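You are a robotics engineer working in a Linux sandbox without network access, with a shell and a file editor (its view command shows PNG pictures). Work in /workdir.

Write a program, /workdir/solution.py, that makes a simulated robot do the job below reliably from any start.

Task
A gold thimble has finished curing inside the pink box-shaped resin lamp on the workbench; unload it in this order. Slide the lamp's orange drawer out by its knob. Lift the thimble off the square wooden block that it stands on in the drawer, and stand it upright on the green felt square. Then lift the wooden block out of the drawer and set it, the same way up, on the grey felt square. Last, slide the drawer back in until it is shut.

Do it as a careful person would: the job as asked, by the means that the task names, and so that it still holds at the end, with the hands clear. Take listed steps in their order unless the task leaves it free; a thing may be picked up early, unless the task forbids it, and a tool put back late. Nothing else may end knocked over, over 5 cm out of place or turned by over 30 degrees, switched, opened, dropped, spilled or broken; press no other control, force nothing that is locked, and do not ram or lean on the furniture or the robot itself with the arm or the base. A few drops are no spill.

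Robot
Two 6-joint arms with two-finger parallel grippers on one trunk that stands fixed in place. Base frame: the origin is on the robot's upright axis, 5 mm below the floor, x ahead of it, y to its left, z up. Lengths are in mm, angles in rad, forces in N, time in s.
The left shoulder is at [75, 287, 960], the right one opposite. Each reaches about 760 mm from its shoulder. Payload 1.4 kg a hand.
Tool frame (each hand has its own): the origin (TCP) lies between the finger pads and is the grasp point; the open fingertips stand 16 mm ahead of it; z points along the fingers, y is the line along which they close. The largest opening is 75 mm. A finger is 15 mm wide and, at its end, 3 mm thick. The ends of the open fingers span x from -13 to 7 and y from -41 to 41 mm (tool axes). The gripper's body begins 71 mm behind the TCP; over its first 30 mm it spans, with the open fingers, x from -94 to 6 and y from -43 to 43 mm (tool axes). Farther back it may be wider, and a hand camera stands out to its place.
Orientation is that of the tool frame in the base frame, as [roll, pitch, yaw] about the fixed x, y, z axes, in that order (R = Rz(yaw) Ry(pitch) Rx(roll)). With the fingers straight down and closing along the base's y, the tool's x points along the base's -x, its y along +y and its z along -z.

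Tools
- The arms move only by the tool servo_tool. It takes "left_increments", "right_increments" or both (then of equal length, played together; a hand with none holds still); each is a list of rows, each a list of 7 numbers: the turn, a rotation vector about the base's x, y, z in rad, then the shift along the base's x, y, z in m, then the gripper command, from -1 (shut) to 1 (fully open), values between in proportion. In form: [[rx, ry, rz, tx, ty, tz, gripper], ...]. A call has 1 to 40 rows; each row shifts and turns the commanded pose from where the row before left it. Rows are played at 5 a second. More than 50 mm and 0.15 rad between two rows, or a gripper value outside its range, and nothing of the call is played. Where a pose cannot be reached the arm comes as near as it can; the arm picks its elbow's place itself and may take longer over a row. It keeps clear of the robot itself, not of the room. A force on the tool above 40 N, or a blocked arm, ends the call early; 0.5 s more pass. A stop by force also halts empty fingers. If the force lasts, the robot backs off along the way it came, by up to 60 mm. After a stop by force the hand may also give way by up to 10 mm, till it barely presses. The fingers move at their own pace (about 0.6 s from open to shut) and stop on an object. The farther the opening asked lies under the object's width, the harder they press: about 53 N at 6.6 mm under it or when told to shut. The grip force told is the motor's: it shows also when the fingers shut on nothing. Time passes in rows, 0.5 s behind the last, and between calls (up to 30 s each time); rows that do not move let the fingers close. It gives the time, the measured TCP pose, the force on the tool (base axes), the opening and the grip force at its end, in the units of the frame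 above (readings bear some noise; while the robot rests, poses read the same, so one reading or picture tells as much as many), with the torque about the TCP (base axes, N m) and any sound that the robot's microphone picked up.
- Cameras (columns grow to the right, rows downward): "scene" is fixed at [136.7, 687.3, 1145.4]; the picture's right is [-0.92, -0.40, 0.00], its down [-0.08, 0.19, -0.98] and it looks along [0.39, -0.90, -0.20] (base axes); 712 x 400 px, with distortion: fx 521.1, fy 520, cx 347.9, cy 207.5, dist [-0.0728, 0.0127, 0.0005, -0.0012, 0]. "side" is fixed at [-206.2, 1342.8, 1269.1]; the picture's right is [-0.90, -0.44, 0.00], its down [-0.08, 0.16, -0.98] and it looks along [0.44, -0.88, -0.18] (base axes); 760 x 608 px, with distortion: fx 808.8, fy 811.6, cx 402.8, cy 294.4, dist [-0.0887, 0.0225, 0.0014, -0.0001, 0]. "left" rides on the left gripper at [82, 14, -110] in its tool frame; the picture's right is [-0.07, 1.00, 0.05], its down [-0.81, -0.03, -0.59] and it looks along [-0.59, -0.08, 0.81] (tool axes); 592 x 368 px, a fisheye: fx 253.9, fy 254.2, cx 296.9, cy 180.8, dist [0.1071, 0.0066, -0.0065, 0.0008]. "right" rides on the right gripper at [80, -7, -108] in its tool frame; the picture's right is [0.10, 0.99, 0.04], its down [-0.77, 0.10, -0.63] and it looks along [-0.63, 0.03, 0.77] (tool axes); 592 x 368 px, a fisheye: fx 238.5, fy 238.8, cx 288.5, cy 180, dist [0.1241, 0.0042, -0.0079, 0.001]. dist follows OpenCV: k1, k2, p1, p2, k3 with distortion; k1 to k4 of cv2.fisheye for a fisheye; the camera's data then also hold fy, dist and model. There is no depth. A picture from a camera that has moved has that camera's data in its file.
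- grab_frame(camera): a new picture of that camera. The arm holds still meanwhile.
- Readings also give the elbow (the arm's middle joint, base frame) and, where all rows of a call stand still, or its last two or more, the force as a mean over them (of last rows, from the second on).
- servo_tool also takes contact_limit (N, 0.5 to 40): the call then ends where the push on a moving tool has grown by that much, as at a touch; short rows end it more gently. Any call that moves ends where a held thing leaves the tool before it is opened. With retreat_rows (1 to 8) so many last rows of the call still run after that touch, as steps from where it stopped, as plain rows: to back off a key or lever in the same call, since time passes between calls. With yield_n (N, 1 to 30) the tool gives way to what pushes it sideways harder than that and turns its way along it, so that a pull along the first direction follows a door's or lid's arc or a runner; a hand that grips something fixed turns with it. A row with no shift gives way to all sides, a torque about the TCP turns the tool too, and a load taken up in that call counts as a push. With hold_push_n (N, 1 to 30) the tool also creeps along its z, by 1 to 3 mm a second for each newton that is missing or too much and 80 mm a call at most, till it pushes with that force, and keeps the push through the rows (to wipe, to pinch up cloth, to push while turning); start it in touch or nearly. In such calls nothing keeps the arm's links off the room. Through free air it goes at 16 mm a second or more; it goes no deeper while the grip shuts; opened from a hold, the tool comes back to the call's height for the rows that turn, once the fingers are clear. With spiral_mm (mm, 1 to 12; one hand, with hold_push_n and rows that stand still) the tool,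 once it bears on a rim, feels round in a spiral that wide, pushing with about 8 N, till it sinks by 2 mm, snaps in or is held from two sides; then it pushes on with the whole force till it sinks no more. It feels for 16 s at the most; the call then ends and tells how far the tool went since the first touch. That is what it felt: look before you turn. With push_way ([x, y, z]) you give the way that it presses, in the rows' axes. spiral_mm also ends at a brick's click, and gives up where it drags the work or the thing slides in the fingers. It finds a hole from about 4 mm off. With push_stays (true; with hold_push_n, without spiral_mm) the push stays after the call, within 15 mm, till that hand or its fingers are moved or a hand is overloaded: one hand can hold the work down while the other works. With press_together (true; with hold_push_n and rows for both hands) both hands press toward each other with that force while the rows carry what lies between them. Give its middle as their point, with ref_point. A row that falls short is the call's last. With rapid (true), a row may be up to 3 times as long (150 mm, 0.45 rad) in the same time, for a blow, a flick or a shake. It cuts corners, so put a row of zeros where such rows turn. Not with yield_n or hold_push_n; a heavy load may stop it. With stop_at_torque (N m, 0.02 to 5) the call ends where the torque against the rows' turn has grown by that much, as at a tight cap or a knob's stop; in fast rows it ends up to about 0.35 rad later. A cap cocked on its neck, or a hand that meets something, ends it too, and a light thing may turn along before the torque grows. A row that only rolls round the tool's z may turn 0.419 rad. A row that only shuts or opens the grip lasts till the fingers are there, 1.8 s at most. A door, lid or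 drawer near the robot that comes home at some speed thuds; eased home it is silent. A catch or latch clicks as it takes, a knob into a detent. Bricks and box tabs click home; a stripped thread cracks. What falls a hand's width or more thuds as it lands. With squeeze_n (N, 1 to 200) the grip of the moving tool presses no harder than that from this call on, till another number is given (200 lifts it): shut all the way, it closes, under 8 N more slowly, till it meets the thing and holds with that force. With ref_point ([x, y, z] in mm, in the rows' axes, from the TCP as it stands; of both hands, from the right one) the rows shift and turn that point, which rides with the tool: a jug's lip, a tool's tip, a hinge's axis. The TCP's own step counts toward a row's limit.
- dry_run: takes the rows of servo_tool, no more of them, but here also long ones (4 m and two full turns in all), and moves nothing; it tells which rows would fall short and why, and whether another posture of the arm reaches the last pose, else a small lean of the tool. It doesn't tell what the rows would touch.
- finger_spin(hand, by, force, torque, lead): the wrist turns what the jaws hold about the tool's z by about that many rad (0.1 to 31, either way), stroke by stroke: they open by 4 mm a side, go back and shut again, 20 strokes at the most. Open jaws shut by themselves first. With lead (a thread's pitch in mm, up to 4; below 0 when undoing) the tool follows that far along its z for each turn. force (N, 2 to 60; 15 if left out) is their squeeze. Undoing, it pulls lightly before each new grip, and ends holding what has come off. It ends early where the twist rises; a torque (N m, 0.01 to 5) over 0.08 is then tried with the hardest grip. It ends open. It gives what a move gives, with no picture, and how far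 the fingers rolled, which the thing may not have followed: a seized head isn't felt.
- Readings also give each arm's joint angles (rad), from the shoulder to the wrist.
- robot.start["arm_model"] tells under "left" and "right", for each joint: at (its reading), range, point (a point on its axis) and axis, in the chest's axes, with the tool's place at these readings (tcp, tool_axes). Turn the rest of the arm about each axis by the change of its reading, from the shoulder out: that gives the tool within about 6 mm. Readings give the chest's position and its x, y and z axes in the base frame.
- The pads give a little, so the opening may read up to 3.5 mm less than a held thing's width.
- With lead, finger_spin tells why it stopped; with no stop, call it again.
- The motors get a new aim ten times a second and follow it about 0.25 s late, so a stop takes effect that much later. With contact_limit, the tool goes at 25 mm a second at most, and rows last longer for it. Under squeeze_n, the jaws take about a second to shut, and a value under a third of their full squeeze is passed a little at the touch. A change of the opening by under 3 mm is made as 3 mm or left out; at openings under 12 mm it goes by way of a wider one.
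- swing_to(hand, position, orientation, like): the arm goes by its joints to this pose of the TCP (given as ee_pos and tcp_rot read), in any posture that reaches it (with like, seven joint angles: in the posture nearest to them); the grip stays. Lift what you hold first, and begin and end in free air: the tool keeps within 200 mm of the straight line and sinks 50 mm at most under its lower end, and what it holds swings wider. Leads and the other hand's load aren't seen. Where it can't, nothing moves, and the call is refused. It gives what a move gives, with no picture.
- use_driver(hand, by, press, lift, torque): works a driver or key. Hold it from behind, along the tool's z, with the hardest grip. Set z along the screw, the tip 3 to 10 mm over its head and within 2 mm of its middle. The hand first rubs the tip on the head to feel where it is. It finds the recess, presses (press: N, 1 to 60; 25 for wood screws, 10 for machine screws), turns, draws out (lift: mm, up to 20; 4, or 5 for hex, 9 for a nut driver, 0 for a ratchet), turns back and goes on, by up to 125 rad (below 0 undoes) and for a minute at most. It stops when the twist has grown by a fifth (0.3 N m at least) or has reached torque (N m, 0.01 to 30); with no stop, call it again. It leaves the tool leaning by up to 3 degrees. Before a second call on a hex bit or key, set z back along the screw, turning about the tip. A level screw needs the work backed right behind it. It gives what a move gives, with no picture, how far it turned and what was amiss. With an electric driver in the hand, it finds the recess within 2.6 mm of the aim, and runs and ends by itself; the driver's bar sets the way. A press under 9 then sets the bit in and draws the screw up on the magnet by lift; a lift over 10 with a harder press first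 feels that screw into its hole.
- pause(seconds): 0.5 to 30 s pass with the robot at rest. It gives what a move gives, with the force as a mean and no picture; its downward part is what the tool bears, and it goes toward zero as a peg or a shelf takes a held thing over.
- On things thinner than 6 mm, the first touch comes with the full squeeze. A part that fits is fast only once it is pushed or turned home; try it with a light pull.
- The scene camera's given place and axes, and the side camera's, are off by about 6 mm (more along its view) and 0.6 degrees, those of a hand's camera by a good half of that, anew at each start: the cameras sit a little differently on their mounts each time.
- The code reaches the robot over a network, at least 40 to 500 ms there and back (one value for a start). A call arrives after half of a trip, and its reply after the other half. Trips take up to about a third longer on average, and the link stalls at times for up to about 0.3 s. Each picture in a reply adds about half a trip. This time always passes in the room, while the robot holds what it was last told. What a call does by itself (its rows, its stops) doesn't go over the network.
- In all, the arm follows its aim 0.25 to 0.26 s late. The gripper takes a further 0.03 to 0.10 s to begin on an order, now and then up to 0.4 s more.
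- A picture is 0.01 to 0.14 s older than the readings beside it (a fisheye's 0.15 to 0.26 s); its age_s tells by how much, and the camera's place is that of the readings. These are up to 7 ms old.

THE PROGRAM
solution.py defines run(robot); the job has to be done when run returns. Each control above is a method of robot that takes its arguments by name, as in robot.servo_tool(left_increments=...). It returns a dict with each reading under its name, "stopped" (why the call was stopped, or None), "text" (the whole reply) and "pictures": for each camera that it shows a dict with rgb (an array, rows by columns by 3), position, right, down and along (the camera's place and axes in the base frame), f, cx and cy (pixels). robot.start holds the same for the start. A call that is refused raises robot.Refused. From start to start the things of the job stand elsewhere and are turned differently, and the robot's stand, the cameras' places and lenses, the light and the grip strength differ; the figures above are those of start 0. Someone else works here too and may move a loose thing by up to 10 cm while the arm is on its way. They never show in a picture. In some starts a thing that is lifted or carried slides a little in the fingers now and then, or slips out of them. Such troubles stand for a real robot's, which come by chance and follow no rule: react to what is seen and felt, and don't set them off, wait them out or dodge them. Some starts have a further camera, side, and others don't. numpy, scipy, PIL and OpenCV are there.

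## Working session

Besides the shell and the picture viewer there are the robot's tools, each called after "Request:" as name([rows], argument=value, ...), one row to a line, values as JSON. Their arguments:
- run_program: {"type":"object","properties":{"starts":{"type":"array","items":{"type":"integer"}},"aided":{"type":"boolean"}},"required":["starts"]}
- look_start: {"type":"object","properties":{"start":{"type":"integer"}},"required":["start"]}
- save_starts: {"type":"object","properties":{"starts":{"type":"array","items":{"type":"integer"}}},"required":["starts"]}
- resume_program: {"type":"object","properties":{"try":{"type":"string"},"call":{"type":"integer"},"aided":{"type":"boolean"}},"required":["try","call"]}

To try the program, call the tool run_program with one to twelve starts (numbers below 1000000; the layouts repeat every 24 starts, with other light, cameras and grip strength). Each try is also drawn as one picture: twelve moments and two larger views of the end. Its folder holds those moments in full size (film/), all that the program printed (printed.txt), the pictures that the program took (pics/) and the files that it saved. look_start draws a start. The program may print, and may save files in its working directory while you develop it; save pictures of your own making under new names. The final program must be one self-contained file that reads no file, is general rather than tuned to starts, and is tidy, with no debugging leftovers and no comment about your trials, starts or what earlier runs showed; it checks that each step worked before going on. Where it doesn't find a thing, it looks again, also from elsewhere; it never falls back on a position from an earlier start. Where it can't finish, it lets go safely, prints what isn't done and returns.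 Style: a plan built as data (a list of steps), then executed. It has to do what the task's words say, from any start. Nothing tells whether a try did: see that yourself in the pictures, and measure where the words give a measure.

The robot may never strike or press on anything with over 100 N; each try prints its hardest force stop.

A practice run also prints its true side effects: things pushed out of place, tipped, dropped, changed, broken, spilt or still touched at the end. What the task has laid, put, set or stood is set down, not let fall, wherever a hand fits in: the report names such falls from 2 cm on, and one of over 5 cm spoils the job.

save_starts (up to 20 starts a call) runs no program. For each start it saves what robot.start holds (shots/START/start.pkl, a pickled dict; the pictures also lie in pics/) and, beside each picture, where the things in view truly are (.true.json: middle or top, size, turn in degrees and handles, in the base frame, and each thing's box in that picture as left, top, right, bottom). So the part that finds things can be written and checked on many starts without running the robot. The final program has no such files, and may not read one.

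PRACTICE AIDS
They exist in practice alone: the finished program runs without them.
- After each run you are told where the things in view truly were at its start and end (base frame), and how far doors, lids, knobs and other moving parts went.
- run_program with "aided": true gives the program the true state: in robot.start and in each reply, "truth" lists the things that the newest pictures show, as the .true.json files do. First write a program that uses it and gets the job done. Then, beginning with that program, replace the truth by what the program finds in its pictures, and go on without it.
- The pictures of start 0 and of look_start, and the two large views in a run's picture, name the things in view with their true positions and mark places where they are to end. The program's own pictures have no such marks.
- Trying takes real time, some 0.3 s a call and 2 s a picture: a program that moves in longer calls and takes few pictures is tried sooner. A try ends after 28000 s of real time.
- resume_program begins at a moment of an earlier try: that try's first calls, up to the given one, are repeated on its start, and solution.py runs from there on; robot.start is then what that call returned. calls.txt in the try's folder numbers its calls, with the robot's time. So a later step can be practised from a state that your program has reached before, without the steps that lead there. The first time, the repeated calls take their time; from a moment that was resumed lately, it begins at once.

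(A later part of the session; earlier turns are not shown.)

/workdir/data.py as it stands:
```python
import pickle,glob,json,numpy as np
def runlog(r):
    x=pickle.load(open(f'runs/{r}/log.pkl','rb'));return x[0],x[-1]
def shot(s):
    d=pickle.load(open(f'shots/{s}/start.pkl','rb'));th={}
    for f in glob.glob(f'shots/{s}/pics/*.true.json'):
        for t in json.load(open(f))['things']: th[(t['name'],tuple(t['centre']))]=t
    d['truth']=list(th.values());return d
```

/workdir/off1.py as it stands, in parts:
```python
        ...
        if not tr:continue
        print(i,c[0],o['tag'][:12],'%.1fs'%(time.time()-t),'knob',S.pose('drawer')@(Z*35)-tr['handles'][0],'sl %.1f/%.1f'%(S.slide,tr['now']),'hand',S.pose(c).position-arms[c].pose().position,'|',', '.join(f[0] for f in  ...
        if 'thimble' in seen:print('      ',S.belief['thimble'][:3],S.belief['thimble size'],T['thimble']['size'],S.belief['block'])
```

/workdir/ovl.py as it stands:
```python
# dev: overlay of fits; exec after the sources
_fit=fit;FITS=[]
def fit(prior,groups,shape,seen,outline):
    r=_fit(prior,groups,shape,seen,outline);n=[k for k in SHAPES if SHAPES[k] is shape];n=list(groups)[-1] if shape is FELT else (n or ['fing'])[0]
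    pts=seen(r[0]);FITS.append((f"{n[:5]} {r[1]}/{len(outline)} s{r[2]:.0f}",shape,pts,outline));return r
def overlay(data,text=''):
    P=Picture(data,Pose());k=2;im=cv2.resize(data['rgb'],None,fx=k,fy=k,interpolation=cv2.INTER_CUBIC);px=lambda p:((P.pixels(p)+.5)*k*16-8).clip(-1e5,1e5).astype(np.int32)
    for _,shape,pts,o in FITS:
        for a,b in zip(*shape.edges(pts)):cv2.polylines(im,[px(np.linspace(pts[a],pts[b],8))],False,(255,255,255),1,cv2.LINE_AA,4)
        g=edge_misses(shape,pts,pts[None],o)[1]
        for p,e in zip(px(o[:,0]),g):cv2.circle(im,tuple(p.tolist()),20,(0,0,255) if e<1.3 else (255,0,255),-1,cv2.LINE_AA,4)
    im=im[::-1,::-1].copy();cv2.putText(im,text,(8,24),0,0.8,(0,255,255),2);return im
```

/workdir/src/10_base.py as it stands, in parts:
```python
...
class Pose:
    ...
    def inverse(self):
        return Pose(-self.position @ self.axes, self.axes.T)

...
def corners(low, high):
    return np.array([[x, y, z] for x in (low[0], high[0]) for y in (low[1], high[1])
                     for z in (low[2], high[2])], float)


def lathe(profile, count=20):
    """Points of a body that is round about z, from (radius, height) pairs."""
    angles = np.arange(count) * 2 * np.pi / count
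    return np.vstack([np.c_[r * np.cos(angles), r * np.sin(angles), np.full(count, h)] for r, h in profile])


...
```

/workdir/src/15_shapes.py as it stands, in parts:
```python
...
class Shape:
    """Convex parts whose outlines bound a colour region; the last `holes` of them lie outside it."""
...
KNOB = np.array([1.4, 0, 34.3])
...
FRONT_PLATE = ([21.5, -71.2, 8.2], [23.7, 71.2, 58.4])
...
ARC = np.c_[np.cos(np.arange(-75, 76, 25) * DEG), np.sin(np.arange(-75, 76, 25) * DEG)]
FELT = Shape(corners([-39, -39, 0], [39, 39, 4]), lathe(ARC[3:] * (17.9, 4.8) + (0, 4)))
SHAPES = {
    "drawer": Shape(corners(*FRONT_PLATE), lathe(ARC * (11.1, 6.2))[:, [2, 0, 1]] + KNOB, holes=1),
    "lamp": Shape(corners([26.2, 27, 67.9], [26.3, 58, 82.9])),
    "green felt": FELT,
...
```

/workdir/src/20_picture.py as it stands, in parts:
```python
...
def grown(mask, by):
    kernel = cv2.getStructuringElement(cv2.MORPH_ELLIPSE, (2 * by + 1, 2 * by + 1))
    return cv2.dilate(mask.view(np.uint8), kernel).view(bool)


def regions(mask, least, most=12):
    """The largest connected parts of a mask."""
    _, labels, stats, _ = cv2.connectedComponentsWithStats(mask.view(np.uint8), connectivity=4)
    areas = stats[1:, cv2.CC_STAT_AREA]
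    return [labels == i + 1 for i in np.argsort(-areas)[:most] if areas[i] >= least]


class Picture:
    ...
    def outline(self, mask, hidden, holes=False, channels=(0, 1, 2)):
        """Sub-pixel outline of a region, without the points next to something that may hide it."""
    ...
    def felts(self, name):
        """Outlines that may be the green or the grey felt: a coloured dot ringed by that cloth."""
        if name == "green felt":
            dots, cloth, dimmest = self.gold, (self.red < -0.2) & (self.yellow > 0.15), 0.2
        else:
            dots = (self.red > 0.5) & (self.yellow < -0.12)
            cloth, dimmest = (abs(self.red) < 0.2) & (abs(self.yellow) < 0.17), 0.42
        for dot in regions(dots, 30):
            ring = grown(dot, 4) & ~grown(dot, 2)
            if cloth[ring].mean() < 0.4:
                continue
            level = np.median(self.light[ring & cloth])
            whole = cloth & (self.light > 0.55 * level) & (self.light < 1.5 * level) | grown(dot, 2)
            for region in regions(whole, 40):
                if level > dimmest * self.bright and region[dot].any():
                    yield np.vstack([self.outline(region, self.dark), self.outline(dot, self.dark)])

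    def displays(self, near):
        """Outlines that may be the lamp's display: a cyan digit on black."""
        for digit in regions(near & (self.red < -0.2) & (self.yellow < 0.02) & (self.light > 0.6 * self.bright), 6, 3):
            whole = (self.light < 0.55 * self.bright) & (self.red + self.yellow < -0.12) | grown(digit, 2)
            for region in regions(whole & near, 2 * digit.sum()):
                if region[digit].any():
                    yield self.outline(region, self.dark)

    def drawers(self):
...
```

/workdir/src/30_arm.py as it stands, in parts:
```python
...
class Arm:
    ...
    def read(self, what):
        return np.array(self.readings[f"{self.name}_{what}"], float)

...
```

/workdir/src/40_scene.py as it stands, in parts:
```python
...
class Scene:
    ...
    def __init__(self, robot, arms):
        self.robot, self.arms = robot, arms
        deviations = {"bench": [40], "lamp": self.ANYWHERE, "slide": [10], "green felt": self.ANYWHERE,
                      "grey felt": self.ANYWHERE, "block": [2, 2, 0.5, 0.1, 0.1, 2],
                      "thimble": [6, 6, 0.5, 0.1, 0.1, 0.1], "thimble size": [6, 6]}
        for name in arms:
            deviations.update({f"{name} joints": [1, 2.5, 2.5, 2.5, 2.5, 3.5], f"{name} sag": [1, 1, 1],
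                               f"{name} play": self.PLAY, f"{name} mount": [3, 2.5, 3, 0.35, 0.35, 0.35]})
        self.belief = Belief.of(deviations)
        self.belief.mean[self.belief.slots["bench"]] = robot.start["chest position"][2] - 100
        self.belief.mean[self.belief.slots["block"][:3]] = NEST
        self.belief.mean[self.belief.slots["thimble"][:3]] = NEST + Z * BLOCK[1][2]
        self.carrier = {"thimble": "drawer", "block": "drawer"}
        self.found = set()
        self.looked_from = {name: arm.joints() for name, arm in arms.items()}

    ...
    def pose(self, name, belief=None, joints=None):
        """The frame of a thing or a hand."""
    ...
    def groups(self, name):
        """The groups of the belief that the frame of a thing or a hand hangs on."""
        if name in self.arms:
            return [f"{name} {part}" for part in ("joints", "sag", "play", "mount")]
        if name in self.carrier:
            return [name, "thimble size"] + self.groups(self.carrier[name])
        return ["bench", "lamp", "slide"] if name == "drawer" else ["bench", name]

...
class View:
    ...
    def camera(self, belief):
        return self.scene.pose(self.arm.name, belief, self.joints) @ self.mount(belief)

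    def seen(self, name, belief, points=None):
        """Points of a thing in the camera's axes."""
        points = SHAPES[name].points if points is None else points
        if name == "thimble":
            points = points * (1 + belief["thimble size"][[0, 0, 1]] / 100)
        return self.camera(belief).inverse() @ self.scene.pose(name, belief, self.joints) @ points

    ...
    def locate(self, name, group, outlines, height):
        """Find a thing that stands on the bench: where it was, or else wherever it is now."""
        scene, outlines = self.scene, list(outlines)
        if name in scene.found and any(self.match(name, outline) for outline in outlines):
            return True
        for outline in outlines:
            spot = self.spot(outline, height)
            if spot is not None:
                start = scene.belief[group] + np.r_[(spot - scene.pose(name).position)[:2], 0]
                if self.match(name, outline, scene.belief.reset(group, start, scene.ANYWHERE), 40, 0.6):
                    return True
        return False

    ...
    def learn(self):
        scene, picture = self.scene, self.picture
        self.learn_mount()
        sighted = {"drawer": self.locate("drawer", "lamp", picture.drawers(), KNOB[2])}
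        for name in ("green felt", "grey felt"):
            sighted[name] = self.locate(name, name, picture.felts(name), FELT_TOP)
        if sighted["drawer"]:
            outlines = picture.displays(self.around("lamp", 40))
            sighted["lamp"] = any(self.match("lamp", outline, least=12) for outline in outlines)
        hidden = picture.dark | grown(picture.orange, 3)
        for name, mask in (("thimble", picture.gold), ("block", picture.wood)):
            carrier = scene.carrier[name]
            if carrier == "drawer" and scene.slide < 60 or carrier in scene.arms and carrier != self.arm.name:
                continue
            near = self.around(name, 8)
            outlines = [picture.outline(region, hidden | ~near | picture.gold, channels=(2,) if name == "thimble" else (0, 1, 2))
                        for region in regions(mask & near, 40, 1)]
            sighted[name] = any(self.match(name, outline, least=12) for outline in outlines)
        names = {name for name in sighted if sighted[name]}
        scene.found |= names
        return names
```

View /workdir/m.png

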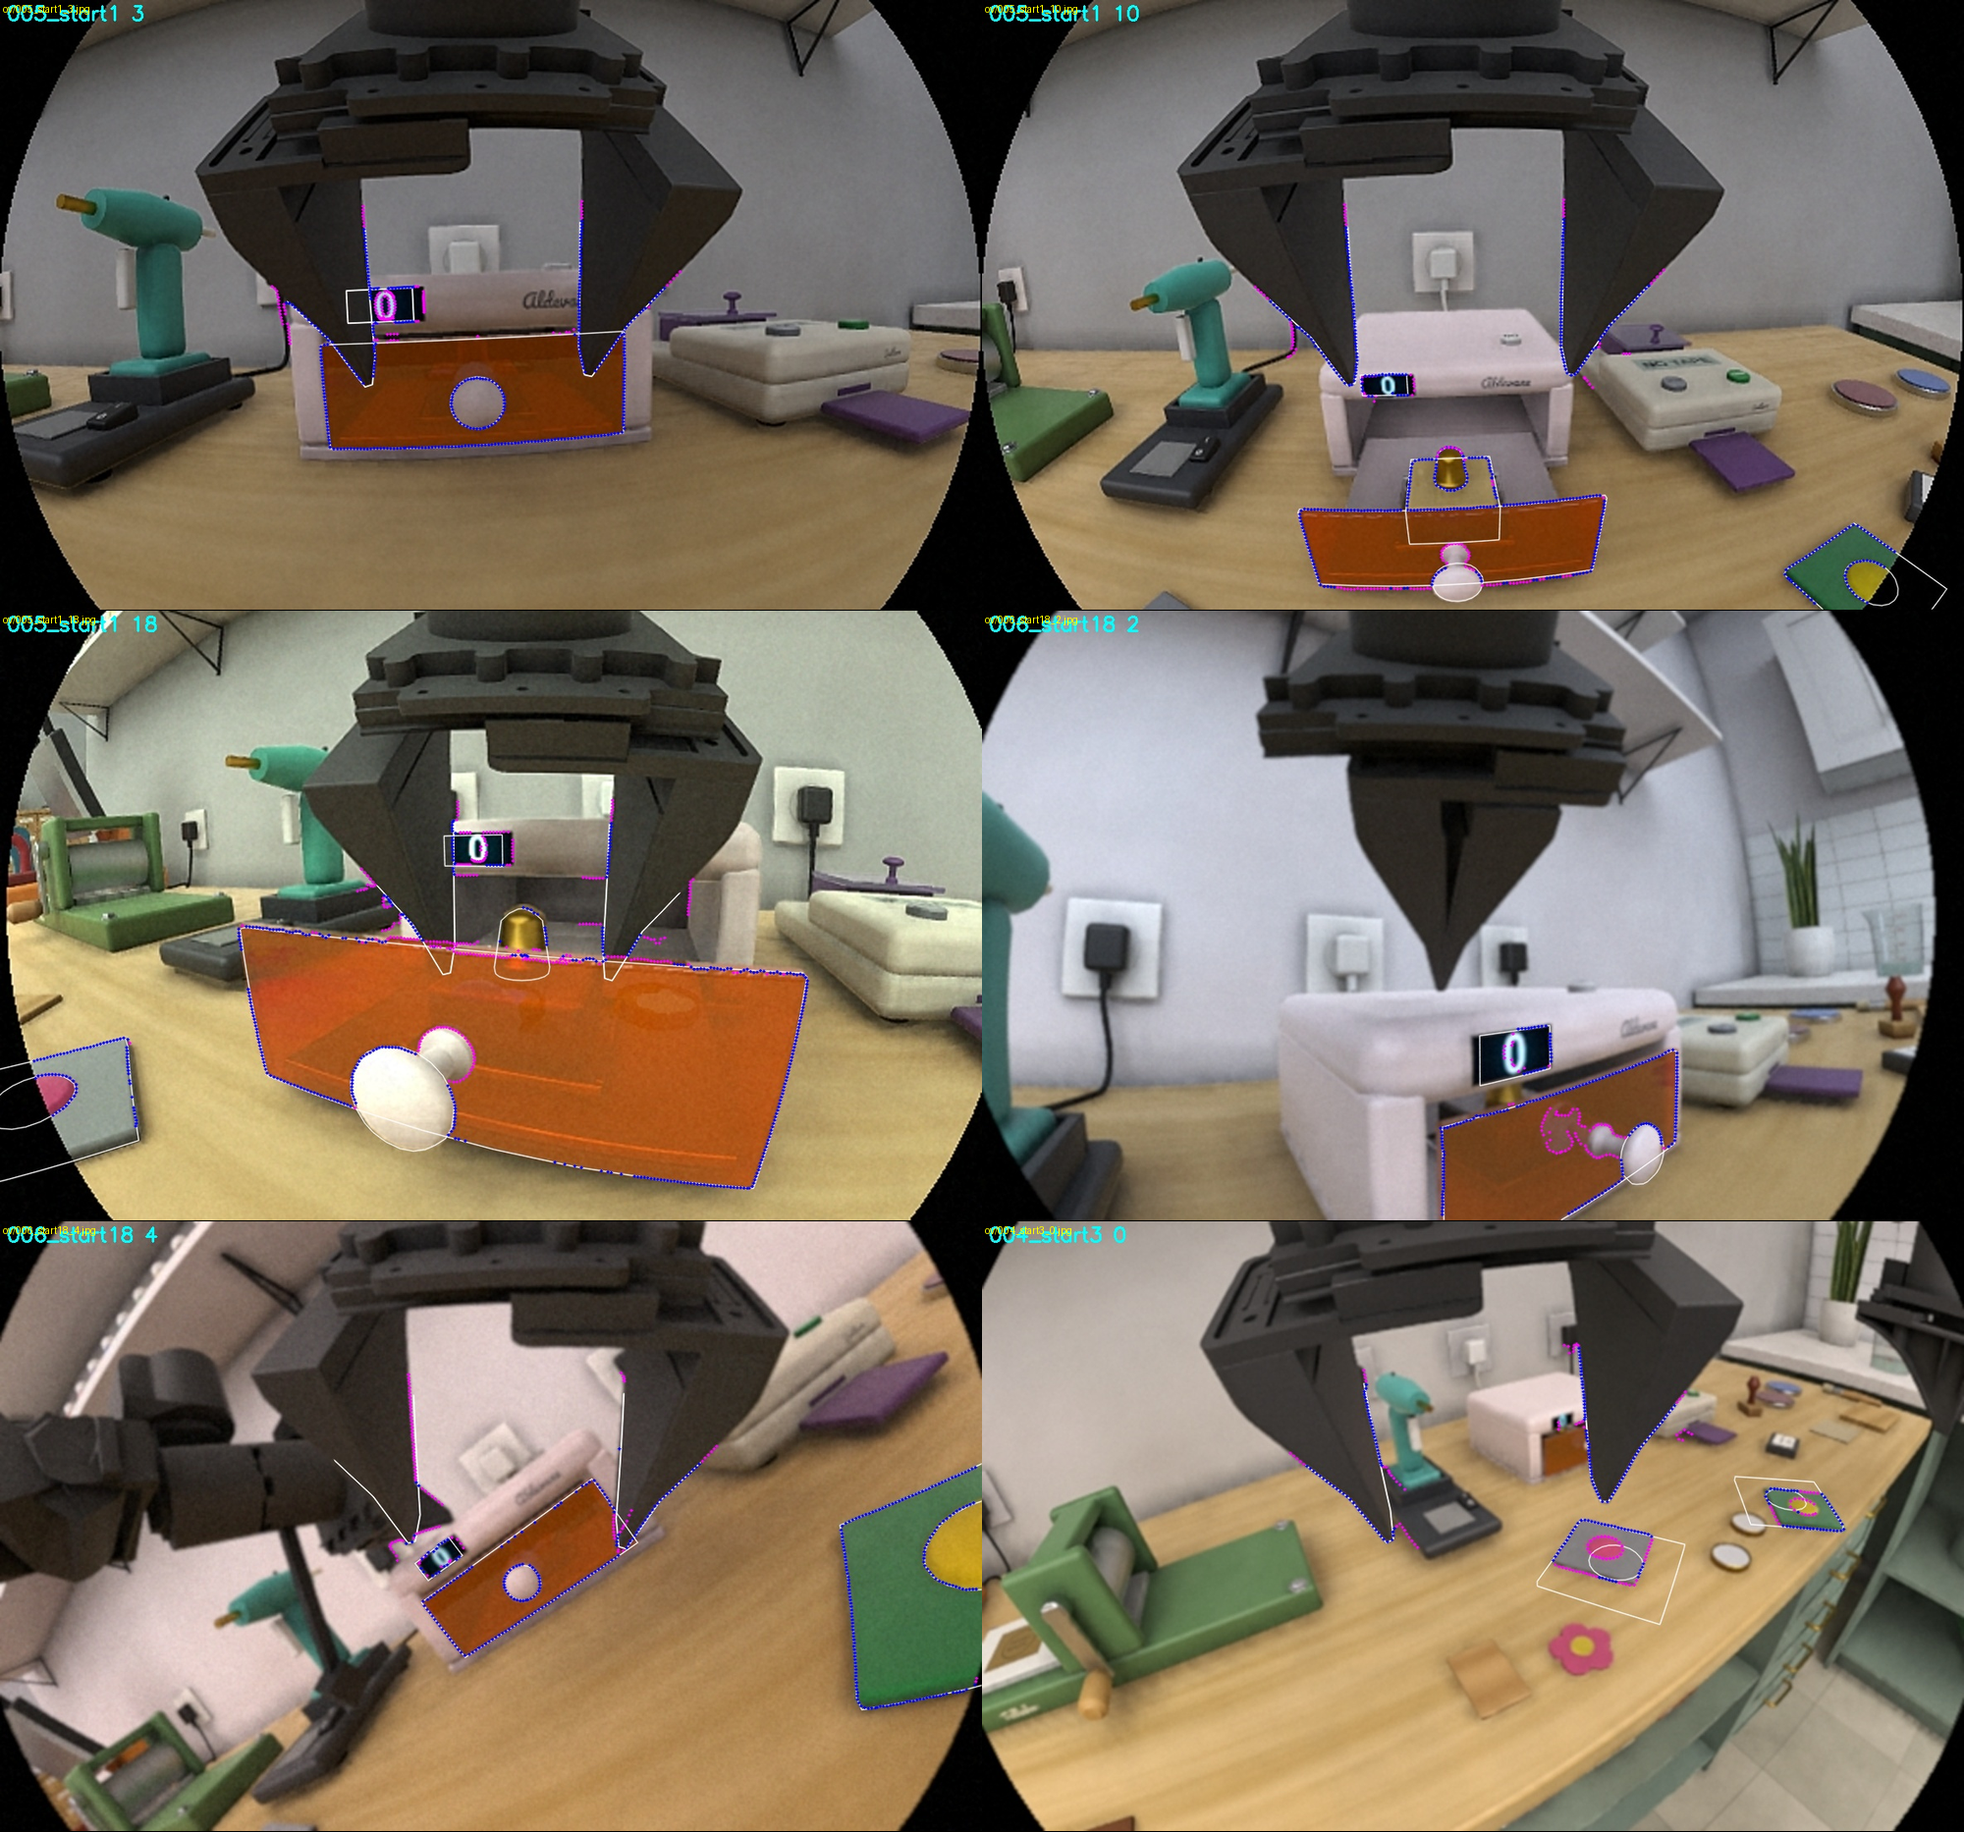

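```bash
cd /workdir && python - <<'E'
from data import *
np.set_printoptions(linewidth=200,suppress=True,precision=0)
def rel(T,s):
    tr=[t for t in T if t['name']=='resin lamp tray']
    if not tr:return
    tr=tr[0];u=-np.array(tr['axis']);F=np.array([u,np.cross([0,0,1],u)]);o=np.array(tr['handles'][0])+u*tr['now']
    fe=sorted([t for t in T if t['name']=='felt patch'],key=lambda t:t['centre'][1]);out=[]
    for f in fe:
        near=sorted([(np.hypot(*(np.array(t['centre'])-f['centre'])[:2]),t['name'][:9],(np.array(t['centre'])-f['centre'])[:2].astype(int).tolist(),int(t['size'][2])) for t in T if 'size' in t and t['size'][2]>9 and t['name'] not in('thimble','printing block')])
        out.append((F@(f['centre']-o),[n[1:] for n in near if n[0]<130]))
    print(s,o[:2],*[x for a in out for x in a])
for s in range(24):rel(shot(s)['truth'],s)
rel(runlog('004_start3')[0][15]['truth'],'3 moved')
print({t['name']:t.get('size') for s in range(4) for t in shot(s)['truth']})
E
```

```text
0 [659.  19.] [-184. -173.] [] [-112.  152.] []
1 [597.  10.] [-164. -226.] [('tape cass', [35, -114], 16)] [-162.  143.] []
2 [ 599. -104.] [-202. -172.] [] [-89. 104.] []
3 [631. -38.] [-222. -131.] [] [-127.  111.] []
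4 [ 623. -105.] [-155. -199.] [] [-98.  99.] []
5 [658.  84.] [-200. -240.] [('tape cass', [78, -78], 16)] [-180.  116.] []
6 [636.  29.] [-218. -248.] [] [-104.  196.] []
7 [654.  44.] [-205. -204.] [] [-145.  141.] []
8 [645.  13.] [-189. -142.] [] [-108.  247.] []
9 [645. -44.] [-106.  -44.] [] [-210.  134.] []
10 [663.  82.] [-181. -155.] [] [-113.  219.] []
11 [683.  39.] [-128. -226.] [] [-128.  177.] []
12 [682. -38.] [-129. -202.] [] [-90. 101.] []
13 [601.  55.] [-202. -246.] [('tape cass', [113, -53], 16)] [-109.  206.] []
14 [669. -10.] [-202. -140.] [] [-122.  234.] []
15 [654. -63.] [-193. -144.] [] [-200.  122.] []
16 [636.   0.] [-93. -35.] [] [-123.  245.] []
17 [610. -44.] [-117.  -21.] [] [-138.  132.] []
18 [634.  12.] [-150. -137.] [] [-118.  202.] []
19 [662.  27.] [-89.  -8.] [] [-117.  206.] []
20 [600. -39.] [-206. -183.] [] [-192.  126.] []
21 [651. -37.] [-217. -148.] [] [-105.   29.] []
22 [659.  56.] [-130. -199.] [] [-164.  116.] []
23 [631.  24.] [-158. -230.] [('tape cass', [93, -86], 16)] [-144.  110.] []
3 moved [631. -38.] [-222. -131.] [] [-107.   31.] []
{'resin lamp tray': None, 'thimble': [19.0, 18.0, 21.0], 'felt patch': [80.0, 80.0, 6.0], 'printing block': [50.0, 50.0, 24.0], 'resin pendant': [40.0, 40.0, 7.0], 'felt flower': [50.0, 48.0, 5.0], 'tape cassette': [56.0, 46.0, 16.0], 'chipboard tag': [90.0, 70.0, 3.0], 'wooden tag': [40.0, 60.0, 5.0], 'leather patch': [60.0, 52.0, 4.0], 'embosser crank': None, 'embosser roller': None, 'label printer text key': None, 'embosser bed': None, 'glue gun dock power switch': None, 'resin lamp start key': None, 'label printer print key': None, 'glue gun trigger': None}
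```

```bash
cd /workdir
python - <<'E'
import re
def sub(f,a,b):
    s=open(f).read();assert a in s,(f,a);open(f,'w').write(s.replace(a,b))
sub('src/15_shapes.py',"FELT = Shape(corners([-39, -39, 0], [39, 39, 4]), lathe(ARC[3:] * (17.9, 4.8) + (0, 4)))","FELT = Shape(corners([-39, -39, 0], [39, 39, 4]))")
sub('src/15_shapes.py','''"drawer": Shape(corners(*FRONT_PLATE), lathe(ARC * (11.1, 6.2))[:, [2, 0, 1]] + KNOB, holes=1),''','''"drawer": Shape(corners(*FRONT_PLATE), lathe(ARC * (11.1, 6.2))[:, [2, 0, 1]] + KNOB,
                    lathe([(6.5, 18), (6.5, 20)])[:, [2, 0, 1]] + KNOB, holes=2),''')
sub('src/20_picture.py',"yield np.vstack([self.outline(region, self.dark), self.outline(dot, self.dark)])","yield self.outline(region, self.dark)")
sub('src/20_picture.py','''        for digit in regions(near & (self.red < -0.2) & (self.yellow < 0.02) & (self.light > 0.6 * self.bright), 6, 3):
            whole = (self.light < 0.55 * self.bright) & (self.red + self.yellow < -0.12) | grown(digit, 2)
            for region in regions(whole & near, 2 * digit.sum()):
                if region[digit].any():
                    yield self.outline(region, self.dark)
''','''        digit = (self.red < -0.2) & (self.yellow < 0.02) & (self.light > 0.6 * self.bright)
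        whole = (self.light < 0.55 * self.bright) & (self.red + self.yellow < -0.12) | grown(digit, 2)
        for region in regions(whole & near, 60, 3):
            if 0.02 < digit[region].mean() < 0.4:
                yield self.outline(region, self.dark)
''')
sub('src/40_scene.py','''"thimble size": [6, 6]}''','''"thimble size": [6, 6], "display": [4, 1, 10, 10]}''')
sub('src/40_scene.py','''        return ["bench", "lamp", "slide"] if name == "drawer" else ["bench", name]''','''        return ["bench"] + {"drawer": ["lamp", "slide"], "lamp": ["lamp", "display"]}.get(name, [name])''')
sub('src/40_scene.py','''        return self.camera(belief).inverse() @''','''        elif name == "lamp":
            shift, stretch = np.split(belief["display"], 2)
            points = points + np.r_[0, shift] + (points - points.mean(0)) * np.r_[0, stretch] / 100
        return self.camera(belief).inverse() @''')
sub('src/40_scene.py',"scene.ANYWHERE), 40, 0.6)","scene.ANYWHERE), 26, 0.65)")
sub('src/40_scene.py','''            outlines = [picture.outline(region, hidden | ~near | picture.gold, channels=(2,) if name == "thimble" else (0, 1, 2))
                        for region in regions(mask & near, 40, 1)]''','''            outlines = [picture.outline(region, hidden | ~near, channels=channels) for region in regions(mask & near, 40, 1)]''')
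sub('src/40_scene.py','''        hidden = picture.dark | grown(picture.orange, 3)
        for name, mask in (("thimble", picture.gold), ("block", picture.wood)):''','''        cover = picture.dark | grown(picture.orange, 3)
        for name, mask, hidden, channels in (("thimble", picture.gold, cover, [2]),
                                             ("block", picture.wood, cover | grown(picture.gold, 5), [0, 1, 2])):''')
sub('off1.py',"'hand',S.pose(c).position-arms[c].pose().position,","'disp',S.belief['display'],")
E
python off1.py 005_start1 006_start18 004_start3 004_start0 004_start7 006_start2 006_start11 006_start13 | awk '/^00/{print;next} /^(0|1|2|4|7|10|14|17) /' | cut -c1-200
```

```text
005_start1
0 l survey 0.2s knob [-2.   3.8  6. ] sl 0.0/0.0 disp [0. 0. 0. 0.] | fing 152/229 s1, drawe 57/68 s0, green 34/39 s0, grey  92/93 s1, lamp 9/14 s1
1 r survey 0.2s knob [0.3 1.  7.5] sl -0.4/0.0 disp [0. 0. 0. 0.] | fing 133/243 s1, drawe 65/69 s1, green 105/105 s1, grey  53/54 s0
2 l knob far 0.1s knob [3.4 1.5 3.1] sl -2.3/0.0 disp [-3.   0.1 11.5  1.3] | fing 142/239 s0, drawe 166/167 s4, lamp 31/35 s2
4 l knob at 0.1s knob [5.5 0.8 1.2] sl -2.0/0.0 disp [-3.   0.1 12.   1.8] | fing 127/207 s0, drawe 267/267 s2
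7 l pulled 0.1s knob [ 6.6 -2.5  4.6] sl 97.6/96.7 disp [-3.   0.  12.   1.9] | drawe 177/179 s0, grey  41/41 s2
10 l open 0.2s knob [ 3.4 -0.2 12.9] sl 103.8/105.0 disp [-2.8  0.3 13.1  1.1] | fing 151/223 s0, drawe 203/231 s2, green 34/44 s11, lamp 29/30 s2, thimb 31/31 s1, block 36/36 s3
17 r thimble near 0.2s knob [7.6 2.3 9.5] sl 103.0/105.0 disp [-3.   0.5 13.4  0.9] | fing 120/237 s0, drawe 261/302 s1, grey  63/65 s1, lamp 38/43 s1, thimb 41/41 s2, block 35/39 s1
006_start18
0 l survey 0.2s knob [ 3.7 -2.5  7. ] sl -2.6/0.0 disp [-1.3  0.1  0.3 -0.8] | fing 140/196 s0, drawe 58/63 s0, green 41/46 s2, grey  91/91 s1, lamp 12/15 s0
1 r survey 0.2s knob [ 1.2 -3.3  3.6] sl -2.5/0.0 disp [-1.3  0.1  0.1 -0.7] | fing 133/180 s1, drawe 56/61 s1, green 82/82 s2, grey  29/38 s0, lamp 11/13 s0
2 l hold above 0.1s knob [-0.9 -1.1  2.7] sl -2.1/0.0 disp [-0.1  0.6 11.1 -0.5] | drawe 178/233 s1, lamp 58/64 s3
4 r knob far 0.1s knob [ 0.8  1.1 -0.3] sl -0.5/0.0 disp [-1.6  0.2 12.7  0.7] | fing 38/121 s1, drawe 133/142 s1, green 127/129 s0, lamp 23/27 s1
7 r knob held 0.1s knob [-1.4 -1.  -0.3] sl -0.0/0.0 disp [-2.1  0.  12.4 -0.1] | drawe 151/177 s1, lamp 31/37 s0
10 r pulled 0.1s knob [-3.1  1.2 -0.2] sl -0.2/0.1 disp [-2.1  0.1 12.3 -0.2] | drawe 155/191 s2, lamp 29/37 s4
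14 r open 0.2s knob [-1.2  0.1 -0.3] sl 48.0/47.3 disp [-2.   0.1 12.1 -0.7] | fing 92/173 s0, drawe 126/128 s4, green 135/138 s0, grey  28/39 s1, lamp 25/27 s0
004_start3
0 l  0.1s knob [-631.    38.     0.6] sl 0.0/0.0 disp [0. 0. 0. 0.] | fing 132/185 s1, green 53/54 s1, grey  71/71 s1
1 r  0.2s knob [-2.6 -0.4  5.8] sl -0.7/0.0 disp [-2.1 -0.2  0.4  1.2] | fing 133/186 s5, drawe 55/60 s0, green 104/104 s3, grey  51/52 s0, lamp 12/14 s0
2 l  0.1s knob [-2.3  5.5  5.9] sl -0.6/0.0 disp [-1.5 -0.1  0.4  1.3] | fing 150/229 s0, drawe 96/98 s2, green 108/108 s1, grey  114/114 s1
4 l  0.2s knob [2.3 4.2 5.8] sl -1.2/0.0 disp [-2.2 -0.2  5.7 -2.7] | fing 147/232 s0, drawe 120/124 s0, green 74/96 s3, grey  93/139 s2, lamp 16/18 s0
7 l  0.2s knob [4.7 4.1 7.1] sl -1.4/0.0 disp [-2.3 -0.1  8.1 -3.3] | fing 138/209 s0, drawe 112/113 s0, grey  158/158 s0, lamp 22/23 s0
10 l  0.1s knob [4.5 3.4 5.9] sl -1.2/0.0 disp [-2.5 -0.2  7.9 -3.6] | fing 136/211 s0, green 53/53 s3, grey  0/63 s0, grey  63/63 s0
14 r  0.1s knob [8.6 7.  3. ] sl -1.5/0.0 disp [-2.6 -0.1  8.4 -3.2] | fing 138/211 s0, drawe 193/195 s3, grey  125/125 s4, lamp 34/37 s0
17 r  0.2s knob [9.  7.5 3.8] sl -1.5/0.0 disp [-2.5 -0.1  8.3 -3.4] | fing 131/163 s0, drawe 146/150 s1, lamp 21/22 s0
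004_start0
0 l  0.2s knob [-5.5 -7.   5.9] sl 0.0/0.0 disp [0. 0. 0. 0.] | fing 127/252 s2, drawe 59/70 s1, green 50/51 s2, grey  77/78 s1
1 r  0.2s knob [ 0.5 -3.3  8. ] sl -0.3/0.0 disp [0. 0. 0. 0.] | fing 137/192 s4, drawe 36/38 s1, green 89/89 s1, grey  39/44 s1
2 l  0.2s knob [0.2 1.4 5.5] sl -0.4/0.0 disp [0. 0. 0. 0.] | fing 155/213 s1, drawe 62/63 s2, green 131/131 s1, grey  126/154 s6
4 l  0.2s knob [3.1 1.7 0.9] sl -1.4/0.0 disp [ 0.2 -0.  -0.7 -1.2] | fing 153/192 s1, drawe 117/120 s0, green 69/69 s1, lamp 19/20 s0
7 l  0.2s knob [ 3.1  3.1 -0.2] sl -1.0/0.0 disp [ 0.1  0.  -1.8 -1. ] | fing 142/234 s0, drawe 137/139 s1, green 135/135 s1, grey  140/140 s2, lamp 15/20 s0
10 l  0.2s knob [2.8 2.1 0.4] sl -0.9/0.0 disp [ 0.   0.  -1.9 -1. ] | fing 124/247 s0, drawe 60/67 s0, green 50/51 s1, grey  75/77 s3, lamp 5/12 s0
14 r  0.2s knob [4.3 4.  0.8] sl -0.4/0.0 disp [-1.  -0.1  2.8 -1.6] | fing 139/203 s0, drawe 140/140 s1, grey  38/47 s1, lamp 17/22 s1
17 r  0.2s knob [3.6 2.4 2.1] sl -0.5/0.0 disp [-2.1 -0.   9.4 -1.7] | fing 147/188 s0, drawe 180/181 s1, grey  46/46 s0, lamp 26/28 s1
004_start7
0 l  0.2s knob [ -4.4 -14.   10.7] sl -0.2/0.0 disp [0. 0. 0. 0.] | fing 136/217 s2, drawe 73/79 s3, green 45/46 s0, grey  84/84 s0, lamp 9/15 s1
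1 r  0.2s knob [ -0.4 -18.2   1.1] sl 0.0/0.0 disp [0. 0. 0. 0.] | fing 139/179 s1, drawe 55/64 s2, green 78/78 s4, grey  40/41 s1, lamp 9/12 s0
2 l  0.1s knob [ 13.8 -16.3  -6.8] sl -1.1/0.0 disp [0. 0. 0. 0.] | fing 146/211 s3, drawe 63/67 s2, green 91/110 s4, grey  176/180 s8
4 l  0.1s knob [ 11.1 -14.1  -5. ] sl -0.3/0.0 disp [-1.7  0.2  8.6 -2.2] | fing 85/205 s1, drawe 141/145 s3, lamp 28/30 s1
7 l  0.1s knob [ 12.  -13.4  -3.9] sl 0.4/0.0 disp [-2.4 -0.1  9.1 -3.7] | fing 145/178 s0, drawe 170/176 s1, lamp 27/29 s0
10 l  0.2s knob [ 12.  -12.3  -4.5] sl 0.4/0.0 disp [-2.4 -0.1  9.  -3.8] | fing 143/203 s0, drawe 72/78 s1, green 45/47 s1, grey  84/84 s1, lamp 7/15 s0
14 r  0.2s knob [  5.7 -23.3  -1.1] sl 0.8/0.0 disp [-2.4 -0.3  8.2 -4.1] | fing 130/202 s0, drawe 81/94 s0, grey  37/49 s0
17 r  0.2s knob [  6.1 -23.3  -0.3] sl 0.6/0.0 disp [-2.3 -0.2  8.  -4.3] | fing 127/204 s0, drawe 62/81 s1, green 131/131 s3, grey  60/89 s0
006_start2
0 l survey 0.1s knob [-599.   104.   -14.4] sl 0.0/0.0 disp [0. 0. 0. 0.] | fing 148/225 s2, drawe 24/30 s2, green 36/43 s2, grey  60/60 s2
1 r survey 0.2s knob [-1.9  2.4 -0.5] sl 0.0/0.0 disp [0. 0. 0. 0.] | fing 132/202 s7, drawe 72/80 s1, grey  58/62 s2, lamp 8/13 s0
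2 l hold above 0.1s knob [  7.2   3.3 -20.6] sl -5.3/0.0 disp [ 1.1  0.2  9.5 -2.6] | drawe 292/296 s24, lamp 55/64 s1
4 r knob far 0.2s knob [ 28.6  -7.3 -21.5] sl -1.4/0.0 disp [-1.7  0.2 13.5  1.2] | fing 88/162 s0, drawe 50/118 s5, drawe 90/118 s0, grey  52/54 s4, lamp 15/21 s2
7 r knob held 0.1s knob [ 19.6 -11.  -18.9] sl -1.2/0.0 disp [-1.8  0.1 13.5  0.5] | drawe 142/152 s0, lamp 23/24 s0
10 r pulled 0.1s knob [ 19.1 -12.3 -16.7] sl -1.3/0.0 disp [-1.8  0.1 13.4  0.2] | drawe 113/123 s1, grey  50/52 s3, lamp 17/20 s0
14 r open 0.2s knob [ 18.1 -11.  -12.1] sl -1.6/0.0 disp [-1.6  0.2 13.2 -0.3] | fing 79/160 s0, drawe 97/122 s0, grey  53/60 s1, lamp 20/21 s0
17 r open 0.2s knob [16.5 -5.7 -9.7] sl -0.3/0.0 disp [-2.1 -0.  13.7 -0.2] | fing 136/217 s1, drawe 69/72 s0, grey  42/63 s18, lamp 10/14 s0
006_start11
0 l survey 0.1s knob [-3.7 -4.4  8.9] sl 0.0/0.0 disp [0. 0. 0. 0.] | fing 166/220 s5, drawe 62/68 s1, grey  91/91 s0, lamp 10/14 s1
1 r survey 0.3s knob [-0.8 -6.2  6. ] sl 0.0/0.0 disp [0. 0. 0. 0.] | fing 140/240 s4, drawe 67/70 s1, green 77/77 s1, grey  41/42 s0
2 l hold above 0.1s knob [ 4.6 -8.   1. ] sl -4.6/0.0 disp [ 1.3  0.3 10.   0.3] | drawe 218/242 s4, lamp 71/73 s1
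4 r knob far 0.1s knob [ 0.  -7.8  2. ] sl -0.0/0.0 disp [-1.8 -0.2 14.9  4.5] | fing 125/193 s1, drawe 146/146 s5, lamp 21/28 s0
7 r knob held 0.1s knob [-13.6  -0.8   6.8] sl -0.3/-0.0 disp [-1.7 -0.3 14.9  4.7] | drawe 98/186 s14, lamp 20/45 s4
10 r pulled 0.2s knob [-13.2   1.3   4. ] sl -0.4/0.0 disp [-1.5 -0.4 14.3  4.2] | drawe 68/130 s3, lamp 30/36 s3
14 r open 0.2s knob [-17.6  -0.4  11.6] sl -0.2/0.0 disp [-1.5 -0.4 14.1  3.7] | fing 124/206 s0, drawe 112/136 s3, green 44/77 s11, grey  22/37 s10, lamp 12/16 s0
006_start13
0 l survey 0.1s knob [0.4 6.2 7.5] sl 0.1/0.0 disp [0. 0. 0. 0.] | fing 158/199 s3, drawe 62/69 s0, green 41/44 s2, grey  94/94 s0
1 r survey 0.2s knob [3.2 2.9 9.7] sl -1.0/0.0 disp [0. 0. 0. 0.] | fing 140/234 s4, drawe 42/48 s1, green 104/104 s2, grey  36/40 s1
2 l hold above 0.1s knob [0.6 4.2 9.6] sl -2.1/0.0 disp [-0.3  0.4 12.6  2.7] | drawe 180/217 s2, lamp 35/38 s2
4 r knob far 0.1s knob [2.7 6.1 1.7] sl -0.2/0.0 disp [-2.1 -0.1 15.  -0.4] | fing 98/142 s1, drawe 132/132 s3, lamp 25/26 s1
7 r knob held 0.1s knob [4.8 4.2 0.5] sl -0.2/0.0 disp [-2.2 -0.2 14.5  1.7] | drawe 193/219 s2, lamp 39/47 s0
10 r pulled 0.1s knob [2.2 7.2 0.6] sl 23.9/23.5 disp [-2.2 -0.2 14.6  1.9] | drawe 130/159 s1, lamp 32/42 s0
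14 r open 0.2s knob [1.7 6.7 0.1] sl 98.4/98.5 disp [-2.2 -0.1 14.7  1.4] | fing 85/170 s0, drawe 147/150 s4, grey  21/25 s0, lamp 21/23 s0
```

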